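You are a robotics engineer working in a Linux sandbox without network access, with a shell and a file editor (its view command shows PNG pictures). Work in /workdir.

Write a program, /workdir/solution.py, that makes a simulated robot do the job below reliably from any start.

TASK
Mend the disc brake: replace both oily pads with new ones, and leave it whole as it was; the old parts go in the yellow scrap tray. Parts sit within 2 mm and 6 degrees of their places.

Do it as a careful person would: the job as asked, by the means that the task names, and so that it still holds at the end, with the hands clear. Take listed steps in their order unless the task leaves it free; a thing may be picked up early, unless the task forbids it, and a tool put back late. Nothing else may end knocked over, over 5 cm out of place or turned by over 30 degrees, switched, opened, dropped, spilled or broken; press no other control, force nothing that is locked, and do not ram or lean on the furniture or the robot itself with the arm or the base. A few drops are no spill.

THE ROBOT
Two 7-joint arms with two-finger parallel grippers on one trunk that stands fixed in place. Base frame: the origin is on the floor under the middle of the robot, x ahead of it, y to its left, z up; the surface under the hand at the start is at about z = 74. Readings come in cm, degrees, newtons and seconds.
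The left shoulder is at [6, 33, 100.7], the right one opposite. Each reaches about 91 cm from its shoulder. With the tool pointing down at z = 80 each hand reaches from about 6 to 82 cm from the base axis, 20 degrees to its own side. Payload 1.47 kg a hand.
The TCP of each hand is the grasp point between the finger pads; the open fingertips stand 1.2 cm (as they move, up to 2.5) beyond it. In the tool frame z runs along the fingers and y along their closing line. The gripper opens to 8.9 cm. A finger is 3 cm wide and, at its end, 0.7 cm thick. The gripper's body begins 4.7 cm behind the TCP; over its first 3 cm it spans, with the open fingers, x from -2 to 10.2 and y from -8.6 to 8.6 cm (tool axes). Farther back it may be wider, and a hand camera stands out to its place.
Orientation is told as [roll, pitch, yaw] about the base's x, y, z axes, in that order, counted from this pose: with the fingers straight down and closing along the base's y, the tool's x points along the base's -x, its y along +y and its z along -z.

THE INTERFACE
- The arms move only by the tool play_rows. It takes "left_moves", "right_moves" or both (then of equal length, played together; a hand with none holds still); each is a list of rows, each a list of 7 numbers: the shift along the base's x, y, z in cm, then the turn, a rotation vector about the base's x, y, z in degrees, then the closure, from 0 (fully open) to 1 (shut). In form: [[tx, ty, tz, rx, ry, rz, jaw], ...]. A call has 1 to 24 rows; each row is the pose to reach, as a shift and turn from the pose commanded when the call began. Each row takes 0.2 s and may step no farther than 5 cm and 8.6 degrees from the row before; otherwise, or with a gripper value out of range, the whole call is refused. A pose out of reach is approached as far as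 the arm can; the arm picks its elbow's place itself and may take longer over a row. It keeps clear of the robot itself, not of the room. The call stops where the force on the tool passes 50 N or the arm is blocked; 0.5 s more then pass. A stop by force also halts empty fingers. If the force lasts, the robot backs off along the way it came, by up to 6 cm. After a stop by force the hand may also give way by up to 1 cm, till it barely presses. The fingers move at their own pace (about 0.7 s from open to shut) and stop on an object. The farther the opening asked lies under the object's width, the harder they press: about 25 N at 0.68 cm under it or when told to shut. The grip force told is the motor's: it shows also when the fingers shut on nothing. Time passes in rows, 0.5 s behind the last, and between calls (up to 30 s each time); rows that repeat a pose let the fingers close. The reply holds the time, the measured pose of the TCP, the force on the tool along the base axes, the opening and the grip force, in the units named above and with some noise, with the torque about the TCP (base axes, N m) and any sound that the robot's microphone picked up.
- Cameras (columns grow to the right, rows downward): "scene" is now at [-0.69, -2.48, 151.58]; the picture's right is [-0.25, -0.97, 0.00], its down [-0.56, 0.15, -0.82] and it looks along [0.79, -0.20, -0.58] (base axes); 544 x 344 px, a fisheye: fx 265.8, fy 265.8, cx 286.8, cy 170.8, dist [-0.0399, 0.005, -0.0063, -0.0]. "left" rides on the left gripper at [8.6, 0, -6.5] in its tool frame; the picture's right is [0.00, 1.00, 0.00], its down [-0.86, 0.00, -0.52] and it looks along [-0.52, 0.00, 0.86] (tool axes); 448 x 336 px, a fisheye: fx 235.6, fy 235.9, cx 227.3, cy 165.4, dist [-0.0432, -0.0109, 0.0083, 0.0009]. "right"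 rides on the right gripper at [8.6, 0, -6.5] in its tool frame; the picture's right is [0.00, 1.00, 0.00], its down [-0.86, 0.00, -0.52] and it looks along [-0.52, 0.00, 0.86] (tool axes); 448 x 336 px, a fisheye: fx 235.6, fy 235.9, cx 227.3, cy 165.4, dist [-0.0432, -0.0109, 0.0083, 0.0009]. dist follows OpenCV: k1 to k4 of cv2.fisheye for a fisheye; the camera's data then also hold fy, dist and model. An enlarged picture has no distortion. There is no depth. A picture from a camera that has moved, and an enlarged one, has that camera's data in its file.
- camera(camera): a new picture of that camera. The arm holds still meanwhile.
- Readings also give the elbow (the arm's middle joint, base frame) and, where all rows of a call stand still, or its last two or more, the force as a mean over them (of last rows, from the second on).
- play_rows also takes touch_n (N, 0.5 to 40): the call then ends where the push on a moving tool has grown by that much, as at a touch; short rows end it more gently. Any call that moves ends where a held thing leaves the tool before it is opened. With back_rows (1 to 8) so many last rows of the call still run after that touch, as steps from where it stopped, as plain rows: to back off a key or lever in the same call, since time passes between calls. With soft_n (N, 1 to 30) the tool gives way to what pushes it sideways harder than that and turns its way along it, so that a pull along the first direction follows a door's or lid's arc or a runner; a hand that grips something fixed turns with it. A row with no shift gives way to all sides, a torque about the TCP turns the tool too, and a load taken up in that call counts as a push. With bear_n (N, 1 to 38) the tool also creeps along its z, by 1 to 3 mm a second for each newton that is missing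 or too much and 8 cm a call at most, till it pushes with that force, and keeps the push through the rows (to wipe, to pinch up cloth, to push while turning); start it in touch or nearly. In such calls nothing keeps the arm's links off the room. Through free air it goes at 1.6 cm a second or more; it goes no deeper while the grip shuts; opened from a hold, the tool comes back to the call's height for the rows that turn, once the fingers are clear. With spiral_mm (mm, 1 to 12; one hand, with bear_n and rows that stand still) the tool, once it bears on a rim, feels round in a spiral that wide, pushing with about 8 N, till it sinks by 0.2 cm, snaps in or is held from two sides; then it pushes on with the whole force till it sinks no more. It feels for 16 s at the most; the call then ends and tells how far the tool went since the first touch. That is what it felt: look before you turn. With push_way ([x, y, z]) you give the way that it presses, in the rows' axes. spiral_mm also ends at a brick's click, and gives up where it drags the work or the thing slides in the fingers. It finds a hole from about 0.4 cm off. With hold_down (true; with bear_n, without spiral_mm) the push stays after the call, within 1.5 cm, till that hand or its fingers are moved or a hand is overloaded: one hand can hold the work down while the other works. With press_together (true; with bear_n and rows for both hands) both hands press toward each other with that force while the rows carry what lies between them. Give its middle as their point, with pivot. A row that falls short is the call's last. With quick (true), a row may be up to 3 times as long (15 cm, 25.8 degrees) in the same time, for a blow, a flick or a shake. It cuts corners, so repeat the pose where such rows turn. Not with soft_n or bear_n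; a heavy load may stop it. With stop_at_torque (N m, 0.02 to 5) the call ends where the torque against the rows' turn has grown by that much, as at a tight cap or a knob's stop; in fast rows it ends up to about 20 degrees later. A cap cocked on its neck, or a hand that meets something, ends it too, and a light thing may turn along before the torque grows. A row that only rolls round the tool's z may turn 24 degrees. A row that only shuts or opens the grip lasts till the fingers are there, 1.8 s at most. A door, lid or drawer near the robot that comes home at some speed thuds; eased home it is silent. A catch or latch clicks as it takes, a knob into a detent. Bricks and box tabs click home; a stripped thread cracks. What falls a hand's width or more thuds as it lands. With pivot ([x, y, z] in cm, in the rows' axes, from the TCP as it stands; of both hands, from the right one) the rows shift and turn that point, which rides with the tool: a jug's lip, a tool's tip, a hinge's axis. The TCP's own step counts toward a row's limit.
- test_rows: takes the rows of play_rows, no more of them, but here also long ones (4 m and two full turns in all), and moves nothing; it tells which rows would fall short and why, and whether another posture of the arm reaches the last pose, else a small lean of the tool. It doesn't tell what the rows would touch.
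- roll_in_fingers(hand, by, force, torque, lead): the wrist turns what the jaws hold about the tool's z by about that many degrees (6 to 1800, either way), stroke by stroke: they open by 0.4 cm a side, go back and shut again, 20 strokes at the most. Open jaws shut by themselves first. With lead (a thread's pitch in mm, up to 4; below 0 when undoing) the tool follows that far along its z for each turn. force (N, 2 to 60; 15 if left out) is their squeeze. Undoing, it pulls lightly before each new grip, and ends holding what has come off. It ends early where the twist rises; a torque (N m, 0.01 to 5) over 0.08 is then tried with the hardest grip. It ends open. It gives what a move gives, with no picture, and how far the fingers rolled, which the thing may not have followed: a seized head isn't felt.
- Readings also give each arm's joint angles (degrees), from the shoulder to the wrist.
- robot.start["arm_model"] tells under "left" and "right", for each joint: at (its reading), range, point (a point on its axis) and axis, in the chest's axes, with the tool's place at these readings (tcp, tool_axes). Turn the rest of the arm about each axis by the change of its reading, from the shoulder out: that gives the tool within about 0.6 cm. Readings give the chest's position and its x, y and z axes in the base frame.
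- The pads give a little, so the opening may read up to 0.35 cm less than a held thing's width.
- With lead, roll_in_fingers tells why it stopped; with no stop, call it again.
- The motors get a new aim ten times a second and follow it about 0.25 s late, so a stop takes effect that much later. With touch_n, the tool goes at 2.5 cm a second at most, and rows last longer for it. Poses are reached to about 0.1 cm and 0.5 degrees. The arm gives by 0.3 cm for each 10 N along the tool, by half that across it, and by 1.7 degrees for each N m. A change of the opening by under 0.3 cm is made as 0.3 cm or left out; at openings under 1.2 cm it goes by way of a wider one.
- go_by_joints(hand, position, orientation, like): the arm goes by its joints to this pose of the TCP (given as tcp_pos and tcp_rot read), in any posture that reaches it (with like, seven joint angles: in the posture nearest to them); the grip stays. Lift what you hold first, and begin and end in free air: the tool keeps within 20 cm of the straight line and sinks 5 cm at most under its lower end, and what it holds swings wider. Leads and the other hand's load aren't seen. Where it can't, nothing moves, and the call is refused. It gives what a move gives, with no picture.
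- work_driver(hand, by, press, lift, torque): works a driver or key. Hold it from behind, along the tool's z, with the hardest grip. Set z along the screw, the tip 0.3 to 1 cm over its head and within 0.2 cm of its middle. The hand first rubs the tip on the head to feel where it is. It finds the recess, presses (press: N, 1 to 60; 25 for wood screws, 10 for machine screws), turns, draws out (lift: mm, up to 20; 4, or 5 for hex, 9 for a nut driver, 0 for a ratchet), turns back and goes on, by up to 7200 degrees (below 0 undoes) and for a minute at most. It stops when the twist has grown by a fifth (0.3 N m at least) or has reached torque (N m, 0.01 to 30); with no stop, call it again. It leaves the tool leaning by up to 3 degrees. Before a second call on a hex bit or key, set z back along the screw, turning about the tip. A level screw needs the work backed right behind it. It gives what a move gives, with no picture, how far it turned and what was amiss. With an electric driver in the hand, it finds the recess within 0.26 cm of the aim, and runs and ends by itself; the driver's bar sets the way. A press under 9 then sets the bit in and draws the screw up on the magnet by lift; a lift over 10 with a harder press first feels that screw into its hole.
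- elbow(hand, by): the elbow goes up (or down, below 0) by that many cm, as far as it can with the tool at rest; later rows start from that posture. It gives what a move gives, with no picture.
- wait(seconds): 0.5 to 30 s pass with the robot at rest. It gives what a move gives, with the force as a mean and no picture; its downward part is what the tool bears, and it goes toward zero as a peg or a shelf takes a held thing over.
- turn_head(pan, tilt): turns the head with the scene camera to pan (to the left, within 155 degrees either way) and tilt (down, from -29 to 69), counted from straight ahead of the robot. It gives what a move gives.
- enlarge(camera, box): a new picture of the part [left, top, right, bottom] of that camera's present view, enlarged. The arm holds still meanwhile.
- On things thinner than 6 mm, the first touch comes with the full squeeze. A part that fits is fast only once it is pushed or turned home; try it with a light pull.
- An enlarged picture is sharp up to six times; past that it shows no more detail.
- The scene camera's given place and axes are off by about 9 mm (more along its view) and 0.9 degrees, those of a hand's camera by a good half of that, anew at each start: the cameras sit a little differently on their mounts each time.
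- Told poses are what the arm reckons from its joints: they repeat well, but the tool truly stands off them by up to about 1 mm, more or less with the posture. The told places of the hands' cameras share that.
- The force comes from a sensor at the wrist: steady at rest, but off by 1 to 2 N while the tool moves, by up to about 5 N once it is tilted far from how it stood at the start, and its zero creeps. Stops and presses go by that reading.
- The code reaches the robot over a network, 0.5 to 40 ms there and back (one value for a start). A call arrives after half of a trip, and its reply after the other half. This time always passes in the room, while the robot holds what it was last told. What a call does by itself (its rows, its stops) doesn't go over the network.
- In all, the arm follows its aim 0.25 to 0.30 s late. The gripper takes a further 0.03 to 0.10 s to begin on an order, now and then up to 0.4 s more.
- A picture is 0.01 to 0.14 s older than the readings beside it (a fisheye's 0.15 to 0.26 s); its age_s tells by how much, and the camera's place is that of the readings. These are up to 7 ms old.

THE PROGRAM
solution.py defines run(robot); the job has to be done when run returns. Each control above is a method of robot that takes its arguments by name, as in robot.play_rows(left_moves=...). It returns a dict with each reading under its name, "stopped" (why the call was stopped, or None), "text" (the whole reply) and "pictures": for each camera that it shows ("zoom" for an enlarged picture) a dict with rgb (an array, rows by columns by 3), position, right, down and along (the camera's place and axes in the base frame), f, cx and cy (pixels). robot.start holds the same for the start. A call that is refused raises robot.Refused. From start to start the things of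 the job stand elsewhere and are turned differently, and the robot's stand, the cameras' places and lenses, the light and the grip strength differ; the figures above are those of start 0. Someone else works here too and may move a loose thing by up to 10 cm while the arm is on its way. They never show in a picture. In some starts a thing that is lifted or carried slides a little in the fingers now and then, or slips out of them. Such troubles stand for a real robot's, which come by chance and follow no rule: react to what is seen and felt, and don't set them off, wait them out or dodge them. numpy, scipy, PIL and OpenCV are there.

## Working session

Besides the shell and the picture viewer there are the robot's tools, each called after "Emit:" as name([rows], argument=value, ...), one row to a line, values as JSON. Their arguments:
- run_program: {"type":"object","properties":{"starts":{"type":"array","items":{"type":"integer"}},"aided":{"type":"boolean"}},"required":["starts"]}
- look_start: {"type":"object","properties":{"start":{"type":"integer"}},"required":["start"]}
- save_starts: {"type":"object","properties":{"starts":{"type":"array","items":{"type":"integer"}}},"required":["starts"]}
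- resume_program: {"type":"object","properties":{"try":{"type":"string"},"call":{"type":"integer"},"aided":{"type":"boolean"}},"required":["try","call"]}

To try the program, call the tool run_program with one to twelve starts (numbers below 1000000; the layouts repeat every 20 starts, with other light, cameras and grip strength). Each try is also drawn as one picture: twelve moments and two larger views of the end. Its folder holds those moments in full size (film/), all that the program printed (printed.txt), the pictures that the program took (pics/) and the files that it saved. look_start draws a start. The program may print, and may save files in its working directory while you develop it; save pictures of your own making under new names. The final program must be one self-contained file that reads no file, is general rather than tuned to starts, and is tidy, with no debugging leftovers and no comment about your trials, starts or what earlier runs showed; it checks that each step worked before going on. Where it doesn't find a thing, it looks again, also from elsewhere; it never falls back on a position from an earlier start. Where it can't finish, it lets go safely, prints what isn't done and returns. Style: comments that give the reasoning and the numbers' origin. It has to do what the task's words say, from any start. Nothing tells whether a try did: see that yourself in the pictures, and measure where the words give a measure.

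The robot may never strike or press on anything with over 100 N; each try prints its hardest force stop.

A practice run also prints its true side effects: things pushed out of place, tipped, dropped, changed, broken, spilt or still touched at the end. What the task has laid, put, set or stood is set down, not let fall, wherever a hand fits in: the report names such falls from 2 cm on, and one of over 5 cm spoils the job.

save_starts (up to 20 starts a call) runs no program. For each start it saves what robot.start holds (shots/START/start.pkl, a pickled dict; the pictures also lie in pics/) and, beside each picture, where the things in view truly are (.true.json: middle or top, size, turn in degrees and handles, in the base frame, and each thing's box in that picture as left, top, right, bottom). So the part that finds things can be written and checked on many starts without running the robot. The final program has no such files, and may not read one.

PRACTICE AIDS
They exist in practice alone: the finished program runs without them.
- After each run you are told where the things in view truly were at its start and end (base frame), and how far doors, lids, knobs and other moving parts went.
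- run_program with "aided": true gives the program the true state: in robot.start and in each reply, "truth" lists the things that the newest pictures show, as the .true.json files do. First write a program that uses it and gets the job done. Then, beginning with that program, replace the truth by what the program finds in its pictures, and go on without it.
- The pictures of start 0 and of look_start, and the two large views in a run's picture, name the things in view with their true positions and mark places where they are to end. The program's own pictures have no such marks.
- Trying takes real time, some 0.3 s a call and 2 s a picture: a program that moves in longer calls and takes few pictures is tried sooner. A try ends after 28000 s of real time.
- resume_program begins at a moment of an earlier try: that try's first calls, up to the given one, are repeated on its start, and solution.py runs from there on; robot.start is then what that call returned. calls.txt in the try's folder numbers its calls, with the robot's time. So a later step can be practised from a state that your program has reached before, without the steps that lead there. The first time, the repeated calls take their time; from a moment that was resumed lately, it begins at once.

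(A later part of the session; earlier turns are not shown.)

```bash
cd /workdir && wc -l src/* && cat src/a_geom.py src/c_view.py src/d_plate.py
```

```text
   58 src/a_geom.py
  123 src/c_view.py
   97 src/d_plate.py
   81 src/e_pad.py
   42 src/f_pin.py
   31 src/g_spots.py
  144 src/m_arm.py
  449 src/p_job.py
 1025 total
import functools

import cv2
import numpy as np
from scipy.ndimage import map_coordinates
from scipy.optimize import least_squares
from scipy.spatial.transform import Rotation

X, Y, Z = np.eye(3)


def turn(axis, degrees=1.0):
    """Rotation matrix (or a stack of them) for the rotation vector axis * degrees."""
    return Rotation.from_rotvec(np.multiply.outer(degrees, axis), degrees=True).as_matrix()


def rotvec(axes):
    return Rotation.from_matrix(axes).as_rotvec(degrees=True)


def unit(v):
    return v / np.maximum(np.linalg.norm(v, axis=-1, keepdims=True), 1e-9)


def grid(*ranges):
    """Every combination of the given values, one per row."""
    return np.stack(np.meshgrid(*ranges, indexing="ij"), -1).reshape(-1, len(ranges)).astype(float)


def span(half, step):
    n = round(half / step)
    return np.arange(-n, n + 1) * step


class Pose:
    """A frame: its origin and its axes (as columns), told in the parent frame."""

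    def __init__(self, at=(0, 0, 0), axes=np.eye(3)):
        self.at, self.axes = np.array(at, float), np.array(axes, float)

    def __call__(self, points):
        return np.asarray(points, float) @ self.axes.T + self.at

    def __mul__(self, other):
        return Pose(self(other.at), self.axes @ other.axes)

    def inverse(self):
        return Pose(-self.axes.T @ self.at, self.axes.T)

    def local(self, points):
        return (np.asarray(points, float) - self.at) @ self.axes

    def shifted(self, by):
        return Pose(self.at + by, self.axes)

    def nudged(self, six):
        """Shifted by six[:3] and turned by the rotation vector six[3:], both in its own axes."""
        return self * Pose(six[:3], turn(six[3:]))
FAINT_EDGE = 0.02       # change of log brightness per pixel; about three times the grain


class View:
    """An enlarged (hence undistorted) picture and where it was taken from."""

    def __init__(self, picture, mount=np.zeros(6)):
        self.rgb = picture["rgb"].astype(np.float32)
        self.size = np.array(self.rgb.shape[1::-1])
        self.focal = picture["f"]
        self.centre = np.array([picture["cx"], picture["cy"]])
        u, _, vt = np.linalg.svd(np.column_stack([picture[k] for k in ("right", "down", "along")]))
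        self.told = Pose(picture["position"], u @ vt)
        self.camera = self.told.nudged(mount)
        self._layers = {}

    def pixels(self, points, camera=None):
        p = (camera or self.camera).local(points)
        return self.centre + self.focal * p[..., :2] / np.maximum(p[..., 2:], 1.0)

    def inside(self, pixels, margin=2):
        return ((pixels >= margin) & (pixels < self.size - 1 - margin)).all(-1)

    def scale(self, point):
        """Pixels per cm at that point."""
        return self.focal / np.linalg.norm(point - self.camera.at)

    def layer(self, name, blur=1.0):
        """One colour measure of the picture, as rows x columns x channels.

        They are logarithms or ratios, so that a shadow or a dim start does not weaken an edge;
        the 12 grey levels added keep the grain of the darkest parts from blowing up."""
        key = name, round(blur, 1)
        if key not in self._layers:
            r, g, b = np.log(cv2.GaussianBlur(self.rgb, (0, 0), max(blur, 0.6)) + 12).transpose(2, 0, 1)
            self._layers[key] = np.dstack({
                "warm": [r - b],                              # wood is warm, the plate and steel are not
                "red": [r - g],
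                "bright": [(r + g + b) / 3],
                "blue": [b - g],                              # far below zero on the tray and the pin's head
                "wood": [np.exp(r) / 100 - 0.6 * np.exp(b) / 100],   # bright and warm
                "tint": [(r + g + b) / 15, r - b, r - g],     # for edges of shiny steel, with highlights near them
                "any": [(r + g + b) / 3, r - b, r - g],       # for an edge of unknown colours
            }[name])
        return self._layers[key]

    def read(self, name, points, blur=1.0):
        """That measure where the points show (nearest pixel); NaN outside the picture."""
        px = np.rint(self.pixels(points)).astype(np.int32)
        values = self.layer(name, blur)[np.clip(px[..., 1], 0, self.size[1] - 1), np.clip(px[..., 0], 0, self.size[0] - 1), 0]
        values[~self.inside(px, 0)] = np.nan
        return values

    def edge_maps(self, slack):
        """For eight directions: how clearly an edge runs that way within slack pixels (-1 to 1)."""
        key = "edges", int(round(slack))
        if key not in self._layers:
            layer = self.layer("any", 1.0 + 0.15 * key[1])
            dy, dx = np.gradient(layer, axis=(0, 1))
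            across = [np.tanh(np.linalg.norm(dy * np.cos(a) - dx * np.sin(a), axis=-1) / FAINT_EDGE) for a in np.arange(8) * np.pi / 8]
            maps = np.array([across[k] * (across[k] - across[k - 4]) for k in range(8)], np.float32)
            near = cv2.getStructuringElement(cv2.MORPH_ELLIPSE, (key[1] // 2 * 2 + 1,) * 2)
            maps = [cv2.GaussianBlur(cv2.dilate(m, near), (0, 0), 0.5 + key[1] / 3) for m in maps]
            self._layers[key] = np.pad(maps, ((0, 0), (1, 1), (1, 1)))
        return self._layers[key]

    def edge_score(self, points, along, shifts, slack):
        """For each shift of the model: the mean evidence for its edges, to within slack cm."""
        maps = self.edge_maps(slack * self.scale(points.mean(0) + shifts.mean(0)))
        middle = points + shifts.mean(0)
        run = self.pixels(middle + 0.02 * along) - self.pixels(middle)
        way = np.rint(np.arctan2(run[:, 1], run[:, 0]) * 8 / np.pi).astype(int) % 8
        p = self.camera.local(points).astype(np.float32) + (shifts @ self.camera.axes).astype(np.float32)[:, None]
        column, row = (np.clip(p[..., k] * np.float32(self.focal) / np.maximum(p[..., 2], 1) + np.float32(self.centre[k] + 1.5),
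                               0, self.size[k] + 1).astype(np.int32) for k in (0, 1))
        return maps[way, row, column].mean(1)

    def find_edges(self, name, pixels, normals, reach, signed):
        """Along each normal, the offset (within +-reach pixels) and the strength of the best edge."""
        steps = span(reach + 1, 0.5)
        along = normals[:, ::-1] * [1, -1]
        line = (pixels[:, None, None] + steps[:, None, None] * normals[:, None, None]
                + np.array([-1.5, 0, 1.5])[:, None] * along[:, None, None])
        layer = self.layer(name)
        profile = np.stack([map_coordinates(layer[..., c], [line[..., 1], line[..., 0]], order=1, mode="nearest").mean(2)
                            for c in range(layer.shape[2])], -1)
        slope = np.gradient(profile, 0.5, axis=1)
        slope = slope[..., 0] if signed else np.linalg.norm(slope, axis=-1)
        # of two edges of like strength the nearer one is the more likely
        k = np.clip((slope * (1 - 0.5 * (steps / (reach + 1)) ** 2)).argmax(1), 1, len(steps) - 2)
        a, b, c = (slope[np.arange(len(k)), k + d] for d in (-1, 0, 1))
        peak = np.clip(0.25 * (a - c) / np.minimum(a - 2 * b + c, -1e-9), -0.5, 0.5)
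        return steps[k] + peak, b


def fit_edges(views, model, guess, spread, layer, reaches, faint, signed=False, start=None):
    """Moves a model's edges onto the pictures' edges.

    model(x, i) gives the camera pose, points and outward directions across the edges for view i;
    spread is how far each number may plausibly be from its guess; reaches (cm) narrow round by round.
    Returns the numbers and, per view, which points have an edge within a pixel of them."""
    x = np.array(guess if start is None else start, float)
    for reach in reaches:
        marks = []
        for i, view in enumerate(views):
            camera, points, along, out = model(x, i)
            px = view.pixels(points, camera)
            normal = unit(view.pixels(points + 0.02 * along, camera) - px)[:, ::-1] * [1, -1]
            if signed:
                normal *= np.sign(((view.pixels(points + 0.02 * out, camera) - px) * normal).sum(1))[:, None]
            reach_px = max(2.0, reach * view.scale(points.mean(0)))
            offset, strength = view.find_edges(layer, px, normal, reach_px, signed)
            weight = view.inside(px, 4) * np.clip(strength / faint - 0.5, 0, 1)
            marks.append((px + offset[:, None] * normal, normal, weight, max(0.5, reach_px / 5)))

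        def misses(x):
            return [((view.pixels(*model(x, i)[1::-1]) - m[0]) * m[1]).sum(1) for i, (view, m) in enumerate(zip(views, marks))]

        for _ in range(3):      # reweighted least squares with Cauchy weights
            weights = [m[2] / np.hypot(m[3], miss) for m, miss in zip(marks, misses(x))]
            x = least_squares(lambda x: np.concatenate([w * miss for w, miss in zip(weights, misses(x))] + [(x - guess) / spread]),
                              x, x_scale=spread, max_nfev=3).x
    return x, [(m[2] > 0.3) & (abs(miss) < 1.2) for m, miss in zip(marks, misses(x))]
def upright(x, y, z, yaw):
    return Pose([x, y, z], turn(Z, yaw))


class Slab:
    """A level rectangle that stands out from the wooden board; its frame lies in the middle of its top."""

    def __init__(self, name, half_x, half_y, corner, wall, coarse, fine):
        self.name, self.wall, self.coarse, self.fine = name, wall, coarse, fine
        rows = []
        for out, half, length in ((X, half_x, half_y), (-X, half_x, half_y), (Y, half_y, half_x), (-Y, half_y, half_x)):
            along = np.cross(Z, out)
            rows += [(half * out + s * along, along, out) for s in np.linspace(corner - length, length - corner, 24)]
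        self.points, self.along, self.out = (np.array(column) for column in zip(*rows))

    def walls_shown(self, eye):
        return ((eye - self.points) * self.out).sum(1) > 0.3

    def clean_edges(self, pose, eye):
        """The upper edges whose wall is hidden: a wall in view mirrors the wood and blurs the outline."""
        keep = ~self.walls_shown(pose.local(eye))
        return self.points[keep], self.along[keep], self.out[keep]

    def search(self, view, near, reach, twist):
        """The pose within reach cm and twist degrees of near at which the outline has the most contrast."""
        outline = (self.points - np.outer(self.walls_shown(near.local(view.camera.at)), self.wall * Z))[::2]
        shifts = grid(span(reach, 0.4), span(reach, 0.4), [0])[:, None]
        best = -1, near
        for yaw in span(twist, 3):
            pose = near * upright(0, 0, 0, yaw)
            outer, inner = (view.read(self.coarse, pose(outline + side * self.out[::2]) + shifts, 0.15 * view.scale(near.at))
                            for side in (0.45, -0.45))
            score = np.nan_to_num(np.clip((outer - inner) / 0.3, -0.5, 1)).mean(1)
            if score.max() > best[0]:
                best = score.max(), pose.shifted(shifts[score.argmax(), 0])
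        return best

    def fit(self, view, near, reach=1.2, twist=6):
        """The exact pose at near's height, or None where the picture does not bear it out."""
        score, pose = self.search(view, near, reach, twist)
        points, along, out = self.clean_edges(pose, view.camera.at)

        def model(x, _):
            p = pose * upright(*x)
            return view.camera, p(points), along @ p.axes.T, out @ p.axes.T

        x, (hits,) = fit_edges([view], model, np.zeros(4), np.array([1, 1, 0.02, 5]), self.fine, (0.4, 0.2, 0.08), 0.03, True)
        note(self.name, 'score %.2f' % score, hits.reshape(-1, 24).mean(1).round(2))  #dev
        return pose * upright(*x) if score > 0.6 and hits.mean() > 0.55 else None


PLATE = Slab("brake stand", 6.0, 6.0, corner=0.6, wall=1.0, coarse="warm", fine="wood")
TRAY = Slab("scrap tray", 4.25, 5.5, corner=1.2, wall=2.0, coarse="blue", fine="blue")


def calibrate(views, near):
    """The plate's pose and the camera's offset on its mount, from several views of the plate."""
    rough = [PLATE.search(view, near, 3.2, 6)[1] for view in views]
    outlines = [PLATE.clean_edges(pose, view.told.at) for view, pose in zip(views, rough)]

    def model(x, i):
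        # x: the plate (4), the mount (6), and per view how far the arm stood off its told place (3)
        plate = near * upright(*x[:4])
        points, along, out = outlines[i]
        camera = views[i].told.nudged(x[4:10]).shifted(x[10 + 3 * i:13 + 3 * i])
        return camera, plate(points), along @ plate.axes.T, out @ plate.axes.T

    def off_rough(x):
        return np.concatenate([(view.pixels(*model(x, i)[1::-1]) - view.pixels(rough[i](outlines[i][0]), view.told))[::12].ravel() / 8
                               for i, view in enumerate(views)] + [x / spread])

    spread = np.r_[3, 3, 2, 10, [0.6] * 6, [0.05] * 3 * len(views)]
    x = least_squares(off_rough, np.zeros(len(spread)), loss="soft_l1", x_scale=spread).x
    x, hits = fit_edges(views, model, np.zeros(len(spread)), spread, "wood", (0.7, 0.3, 0.12, 0.08), 0.03, True, start=x)
    return near * upright(*x[:4]), x[4:10], np.concatenate(hits).mean()


def ring(radius):
    return turn(Z, np.arange(0, 360, 15)) @ (radius * X)


def likeliest_stand(view, height):
    """The best place for a red thing on a cool plate amid warm wood, and how clear it is.

    The leaflet shows red brakes on plates too, but amid paper."""
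    cells = grid(np.arange(20, 85), np.arange(-55, 56), [height])
    blur = 0.5 * view.scale(cells.mean(0))
    inner, outer = (np.median(np.nan_to_num(view.read("warm", cells[:, None] + ring(r), blur)), 1) for r in (5.2, 8.6))
    red = np.nan_to_num(view.read("red", cells + 4 * Z, blur))
    score = np.minimum(outer - inner, red)
    return cells[score.argmax()], score.max()


def likeliest_tray(view, stand):
    cells = stand(grid(span(35, 1), span(35, 1), [0]))
    yellow = np.nan_to_num(-view.read("blue", cells, 2 * view.scale(stand.at)))
    return cells[yellow.argmax()]
```

```bash
cd /workdir && cat src/e_pad.py src/f_pin.py src/g_spots.py src/m_arm.py
```

```text
# A pad's own frame: origin in the pin hole, X across, Y towards the fins, Z up to the head.
# The sizes are read off enlarged pictures; the outline is (half width, height) from foot to top.
PAD_OUTLINE = np.array([(1.585, -2.845), (1.585, -0.655), (1.09, -0.255), (1.09, 0.56), (2.045, 0.735), (2.01, 1.955)])
PAD_FOOT, PAD_TOP, PAD_WIDTH = -2.845, 1.955, 4.2
PAD_FACE, PAD_HOLE = 0.075, 0.24                 # half the sheet's thickness; the hole's radius
LINING = np.array([(-1.5, -0.275, -2.8), (1.5, -PAD_FACE, -1.13)])      # opposite corners
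FIN, FIN_PITCH = np.array([(-0.11, PAD_FACE, 0.825), (0.11, 0.42, 1.84)]), 0.45


def dots(corners, counts):
    """Evenly spread points on a chain of straight edges, each with its edge's direction."""
    corners = np.array(corners, float)
    return [(a + (b - a) * (k + 0.5) / n, unit(b - a))
            for a, b, n in zip(corners, corners[1:], np.broadcast_to(counts, len(corners) - 1)) for k in range(n)]


def pad_edges():
    marks = []
    for y in (-PAD_FACE, PAD_FACE):
        for side in (-1, 1):
            outline = [(0, y, PAD_FOOT), *((side * x, y, z) for x, z in PAD_OUTLINE), (0, y, PAD_TOP)]
            marks += dots(outline, (8, 12, 5, 5, 5, 4, 8))
        marks += [(spin @ (PAD_HOLE, y, 0), spin @ Z) for spin in turn(Y, np.arange(0, 360, 30))]
    (x0, y0, z0), (x1, y1, z1) = LINING
    marks += dots([(x0, y0, z0), (x1, y0, z0), (x1, y0, z1), (x0, y0, z1), (x0, y0, z0)], (12, 6, 12, 6))
    marks += dots([(x0, y1, z1), (x1, y1, z1)], 12)
    for middle in np.arange(-4, 5) * FIN_PITCH:
        (x0, y0, z0), (x1, y1, z1) = FIN + middle * X
        marks += dots([(x0, y0, z1), (x0, y1, z1), (x0, y1, z0), (x1, y1, z0), (x1, y1, z1), (x1, y0, z1), (x0, y0, z1)], (2, 2, 1, 2, 2, 1))
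        marks += dots([(x0, y1, z1), (x1, y1, z1)], 1)
    return tuple(np.array(column) for column in zip(*marks))


PAD_POINTS, PAD_ALONG = pad_edges()


def in_box(points, corners):
    return ((points > corners[0]) & (points < corners[1])).all(-1)


def in_pad(points):
    x, y, z = np.moveaxis(points, -1, 0)
    sheet = (abs(y) < PAD_FACE) & (abs(x) < np.interp(z, *PAD_OUTLINE.T[::-1], 0, 0)) & (np.hypot(x, z) > PAD_HOLE)
    nearest_fin = np.clip(np.rint(x / FIN_PITCH), -4, 4) * FIN_PITCH
    return sheet | in_box(points, LINING) | in_box(points - nearest_fin[..., None] * X, FIN)


@functools.cache
def pad_shows_from(eye):
    rays = unit(np.array(eye) - PAD_POINTS)[:, None] * np.geomspace(0.02, 2.5, 30)[:, None]
    return ~in_pad(PAD_POINTS[:, None] + rays).any(1)


def pad_shows(view, pose, above):
    """Which of the pad's edge points are not hidden by itself, and lie above that height of it."""
    eye = np.rint(14 * unit(pose.local(view.camera.at)))
    return pad_shows_from(tuple(eye)) & (PAD_POINTS[:, 2] > above)


def search_pad(views, poses, shifts, slack, above=-9):
    """Scores each pose at each shift; gives (score, pose at its best shift), the best first."""
    found = []
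    for pose in poses:
        score = 0
        for view in views:
            shows = pad_shows(view, pose.shifted(shifts.mean(0)), above)
            score = score + view.edge_score(pose(PAD_POINTS[shows]), PAD_ALONG[shows] @ pose.axes.T, shifts, slack) / len(views)
        found.append((score.max(), pose.shifted(shifts[score.argmax()])))
    return sorted(found, key=lambda f: -f[0])


def fit_pad(views, pose, spread, above=-9):
    """The pad's exact pose, and the share of its edge points that the pictures bear out."""
    shows = [pad_shows(view, pose, above) for view in views]

    def model(x, i):
        p = pose.nudged(x)
        return views[i].camera, p(PAD_POINTS[shows[i]]), PAD_ALONG[shows[i]] @ p.axes.T, None

    x, hits = fit_edges(views, model, np.zeros(6), np.array(spread, float), "any", (0.08, 0.06, 0.04, 0.04), FAINT_EDGE)
    return pose.nudged(x), np.concatenate(hits).mean()
# The pin's own frame: origin in the middle of its head, Y along the shaft. (y, radius) of its profile:
PIN_PROFILE = np.array([(0.565, 0.15), (3.77, 0.15), (4.135, 0.05)])
HEAD_HALF, HEAD_RADIUS, PIN_TIP = 0.565, 0.5, 4.135
PIN_HEIGHT, PIN_HOME = 6.38, -2.185          # in the stand's frame: the holes' axis, and the head when home


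def pin_edges(pose, eye):
    """The outline of the shaft and the cone as seen from eye."""
    across = unit(np.cross(Y, pose.local(eye)))
    marks = [mark for side in (-1, 1) for mark in dots([y * Y + side * r * across for y, r in PIN_PROFILE], (30, 8))]
    marks += dots([PIN_TIP * Y - 0.05 * across, PIN_TIP * Y + 0.05 * across], 3)
    points, along = (np.array(column) for column in zip(*marks))
    return pose(points), along @ pose.axes.T


def find_pin(views, near, pivot):
    """The held pin's pose from two cameras. It may have shifted, or swung about the jaws' axis, pivot."""
    shifts = grid(span(0.4, 0.05), span(0.4, 0.1), span(0.4, 0.05)) @ near.axes.T
    best = -1, near
    for swing in span(16, 2):
        pose = Pose(near.at, turn(pivot, swing) @ near.axes)
        score = sum(view.edge_score(*pin_edges(pose, view.camera.at), shifts, 0.04) for view in views)
        if score.max() > best[0]:
            best = score.max(), pose.shifted(shifts[score.argmax()])

    def model(x, i):
        return views[i].camera, *pin_edges(best[1].nudged(x), views[i].camera.at), None

    x, hits = fit_edges(views, model, np.zeros(6), np.array([0.2, 0.2, 0.2, 3, 0.01, 3]), "tint", (0.12, 0.08, 0.05, 0.04), FAINT_EDGE)
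    note('pin score %.2f' % (best[0] / len(views)), [round(float(h.mean()), 2) for h in hits])  #dev
    return best[1].nudged(x), min(h.mean() for h in hits)


def find_head(view, stand):
    """Where along the holes' axis the pin's gold head is, and how clearly it is gold."""
    ys = np.arange(-5.2, -1, 0.02)
    facing = unit((stand.local(view.camera.at) - PIN_HEIGHT * Z) * [1, 0, 1])
    skin = (turn(Y, span(40, 10)) @ facing) * HEAD_RADIUS + PIN_HEIGHT * Z
    gold = np.clip(-np.nan_to_num(view.read("blue", stand(ys[:, None, None] * Y + skin))).mean(1) - 0.4, 0, 0.5) / 0.5
    off = abs(ys[:, None] - ys)
    fits = ((off < HEAD_HALF) - 1.0 * (off > HEAD_HALF) * (off < 1.5 * HEAD_HALF)) @ gold * 0.02 / (2 * HEAD_HALF)
    return ys[fits.argmax()], fits.max()
BOARD = -1.05           # the board's top in the stand's frame


def find_spots(view, centre, reach):
    """Places of pad-sized things: patches that differ in colour from the surface around them."""
    cell = 0.2
    count = len(span(reach, cell))
    points = centre.at + grid(span(reach, cell), span(reach, cell), [0])
    odd = 0
    for name, weight in (("warm", 1.0), ("red", 1.5), ("bright", 0.4)):      # shadows change brightness alone
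        plan = view.read(name, points, 0.1 * view.scale(centre.at)).reshape(count, count)
        levels = np.clip(128 + 60 * np.nan_to_num(plan - np.nanmedian(plan)), 0, 255).astype(np.uint8)
        odd = odd + np.nan_to_num(weight * (levels / 60 - cv2.medianBlur(levels, 41) / 60) + 0 * plan) ** 2
    odd = cv2.GaussianBlur(np.clip(np.sqrt(odd) / 0.2 - 0.6, 0, 1), (0, 0), 1.2 / cell)
    peaks = (odd == cv2.dilate(odd, np.ones((15, 15)))) & (odd > 0.15)
    global ODD; ODD = odd  #dev
    return [points[k] for k in sorted(np.flatnonzero(peaks), key=lambda k: -odd.flat[k])]


def find_standing_pad(view, spot, stand):
    """A pad that stands on its foot on the board within 2 cm of the spot, and how well it fits."""
    at = np.r_[spot[:2], stand.at[2] + BOARD - PAD_FOOT]
    poses = [Pose(at, stand.axes @ turn(Z, yaw)) for yaw in range(0, 360, 10)]
    found = search_pad([view], poses, grid(span(2, 0.2), span(2, 0.2), [0]), 0.15)
    fits = []
    for _, rough in found[:4]:
        poses = [rough * upright(0, 0, 0, yaw) for yaw in span(6, 3)]
        score, pose = search_pad([view], poses, grid(span(0.55, 0.06), span(0.3, 0.06), [0]) @ rough.axes.T, 0.06)[0]
        fits.append((score, pose))
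    note('standing', [round(float(f[0]), 2) for f in found[:4] + fits])  #dev
    return fit_pad([view], max(fits, key=lambda f: f[0])[1], [0.2, 0.2, 0.04, 2, 1, 3])
class Trouble(Exception):
    """A step could not be done."""


class Dropped(Trouble):
    """What a hand held has left it."""


FULL_OPENING = 8.9
DOWN = np.diag([-1.0, 1.0, -1.0])            # the tool's axes at roll, pitch and yaw 0


def pointing(yaw, pitch=0):
    """Tool axes: fingers down and then tipped by pitch, which lifts the camera; at yaw 90 the camera is on the -Y side."""
    return turn(Z, yaw) @ turn(Y, pitch) @ DOWN


def placed(axes, point, at):
    """The tool pose with these axes that brings a point of the tool to at."""
    return Pose(at - axes @ point, axes)


class Arm:
    def __init__(self, robot, name):
        self.robot, self.name, self.reading = robot, name, robot.start
        self.side = 1 if name == "left" else -1
        self.lens = robot.start["pictures"][name]
        self.eye = self.pose.inverse() * View(self.lens).told
        self.mount = np.zeros(6)         # the camera's offset from its told place, once calibrated
        self.stand = None                # the brake's stand as this arm's camera saw it last
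        self.closure = 0.0
        self.load = 0.0                  # the width of what it holds

    @property
    def pose(self):
        angles = self.reading[self.name + "_tcp_rot"]
        return Pose(self.reading[self.name + "_tcp_pos"], Rotation.from_euler("xyz", angles, degrees=True).as_matrix() @ DOWN)

    @property
    def width(self):
        return self.reading[self.name + "_width"]

    @property
    def force(self):
        return np.array(self.reading[self.name + "_force"])

    @property
    def torque(self):
        """In N cm."""
        return 100 * np.array(self.reading[self.name + "_ft_torque"])

    def call(self, control, **arguments):
        reply = getattr(self.robot, control)(**arguments)
        self.reading = {**self.reading, **reply}
        if self.load and self.width < 0.6 * self.load:
            self.load = 0.0
            raise Dropped(f"the {self.name} hand lost what it held")
        return reply

    def play(self, goal, step=3.5, **options):
        """One straight move; a last row repeats the goal so that the arm is at rest afterwards."""
        change = np.r_[goal.at - self.pose.at, rotvec(goal.axes @ self.pose.axes.T)]
        count = min(23, 1 + int(max(np.linalg.norm(change[:3]) / step, np.linalg.norm(change[3:]) / 8)))
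        rows = [[*(change * min(1, (k + 1) / count)).tolist(), self.closure] for k in range(count + 1)]
        stopped = self.call("play_rows", **{self.name + "_moves": rows}, **options)["stopped"]
        if stopped and not options and "left the tool" not in stopped:
            raise Trouble(f"the {self.name} hand ran into something ({stopped})")

    def move(self, goal, step=3.5, within=0.3):
        """A straight move through free air, repeated until it is that near."""
        for _ in range(3):
            self.play(goal, step)
            miss = np.linalg.norm(goal.at - self.pose.at)
            if miss < within:
                break
        if miss > 0.5:
            raise Trouble(f"the {self.name} hand can't reach {goal.at.round(1)}")

    def rise(self, height):
        """Straight up to at least that height of the TCP."""
        if self.pose.at[2] < height - 0.3:
            self.move(self.pose.shifted((height - self.pose.at[2]) * Z), step=2.5)

    def creep(self, way, distance, limit, step=0.2):
        """Feels its way in short steps, reading the force at rest, where it is good to 0.3 N.

        A step of 0.2 cm adds at most 7 N. Gives the distance still to go when the push reached limit."""
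        start, zero = self.pose, self.force
        for gone in np.linspace(0, distance, int(np.ceil(distance / step)) + 1)[1:]:
            self.play(start.shifted(gone * way))
            if (zero - self.force) @ way > limit:
                return max(0.01, distance - (self.pose.at - start.at) @ way)
        return 0.0

    def jaws(self, opening):
        self.load, self.closure = 0.0, float(1 - opening / FULL_OPENING)
        self.play(self.pose)

    def grip(self, narrowest, widest):
        """Shuts the fingers; true if they stopped on something of the right width."""
        self.jaws(0)
        note('grip', self.name, self.width, self.force)  #dev
        self.load = self.width if narrowest < self.width < widest else 0.0
        return bool(self.load)

    def posture(self, goal):
        """Joint angles for that pose with the elbow up and the wrist unrolled, far from every joint's limit."""
        model = self.robot.start["arm_model"][self.name]
        goal = Pose(self.robot.start["chest position"], np.transpose(self.robot.start["chest axes"])).inverse() * goal
        ahead, aside, _ = goal.at - model["point"][0]
        natural = np.array([20 - self.side * np.degrees(np.arctan2(aside, ahead)), 20, -25, 100, 0, 70, -60])

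        def misses(joints):
            tool = Pose()
            for axis, point, angle in zip(model["axis"], model["point"], joints - model["at"]):
                tool = tool * Pose(point, turn(axis, angle)) * Pose(np.negative(point))
            tool = tool * Pose(model["tcp"], np.transpose(model["tool_axes"]))
            return np.r_[tool.at - goal.at, 0.3 * rotvec(tool.axes @ goal.axes.T), 0.001 * (joints - natural) * [1, 0, 2, 0, 1, 0, 0.3]]

        low, high = np.transpose(model["range"])
        return least_squares(misses, natural, bounds=(low + 12, high - 12), max_nfev=60).x

    def travel(self, goal):
        """A long move in free air by the joints, which also undoes the drift of posture that rows bring."""
        angles = Rotation.from_matrix(goal.axes @ DOWN).as_euler("xyz", degrees=True)
        try:
            self.call("go_by_joints", hand=self.name, position=goal.at.tolist(), orientation=angles.tolist(), like=self.posture(goal).tolist())
        except self.robot.Refused as why:
            raise Trouble(f"the {self.name} hand can't go to {goal.at.round(1)} ({why})") from None
        self.move(goal)

    def with_eye_at(self, at, axes):
        return placed(axes, self.eye.at, at)

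    def look(self, point, radius):
        """An enlarged picture of everything within radius of the point."""
        x, y, depth = (self.pose * self.eye).local(point)
        size = np.array(self.lens["rgb"].shape[1::-1])
        # in a fisheye picture the distance from the centre goes with the angle off the axis
        middle = [self.lens["cx"], self.lens["cy"]] + self.lens["f"] * unit(np.array([x, y])) * np.arctan2(np.hypot(x, y), depth)
        half = np.clip(self.lens["f"] * np.arctan(radius / np.linalg.norm([x, y, depth])), size[0] / 12, size[1] / 2 - 1)
        middle = np.clip(middle, half, size - half)
        box = [int(edge) for edge in (*(middle - half), *(middle + half))]
        return View(self.call("enlarge", camera=self.name, box=box)["pictures"]["zoom"], self.mount)
```

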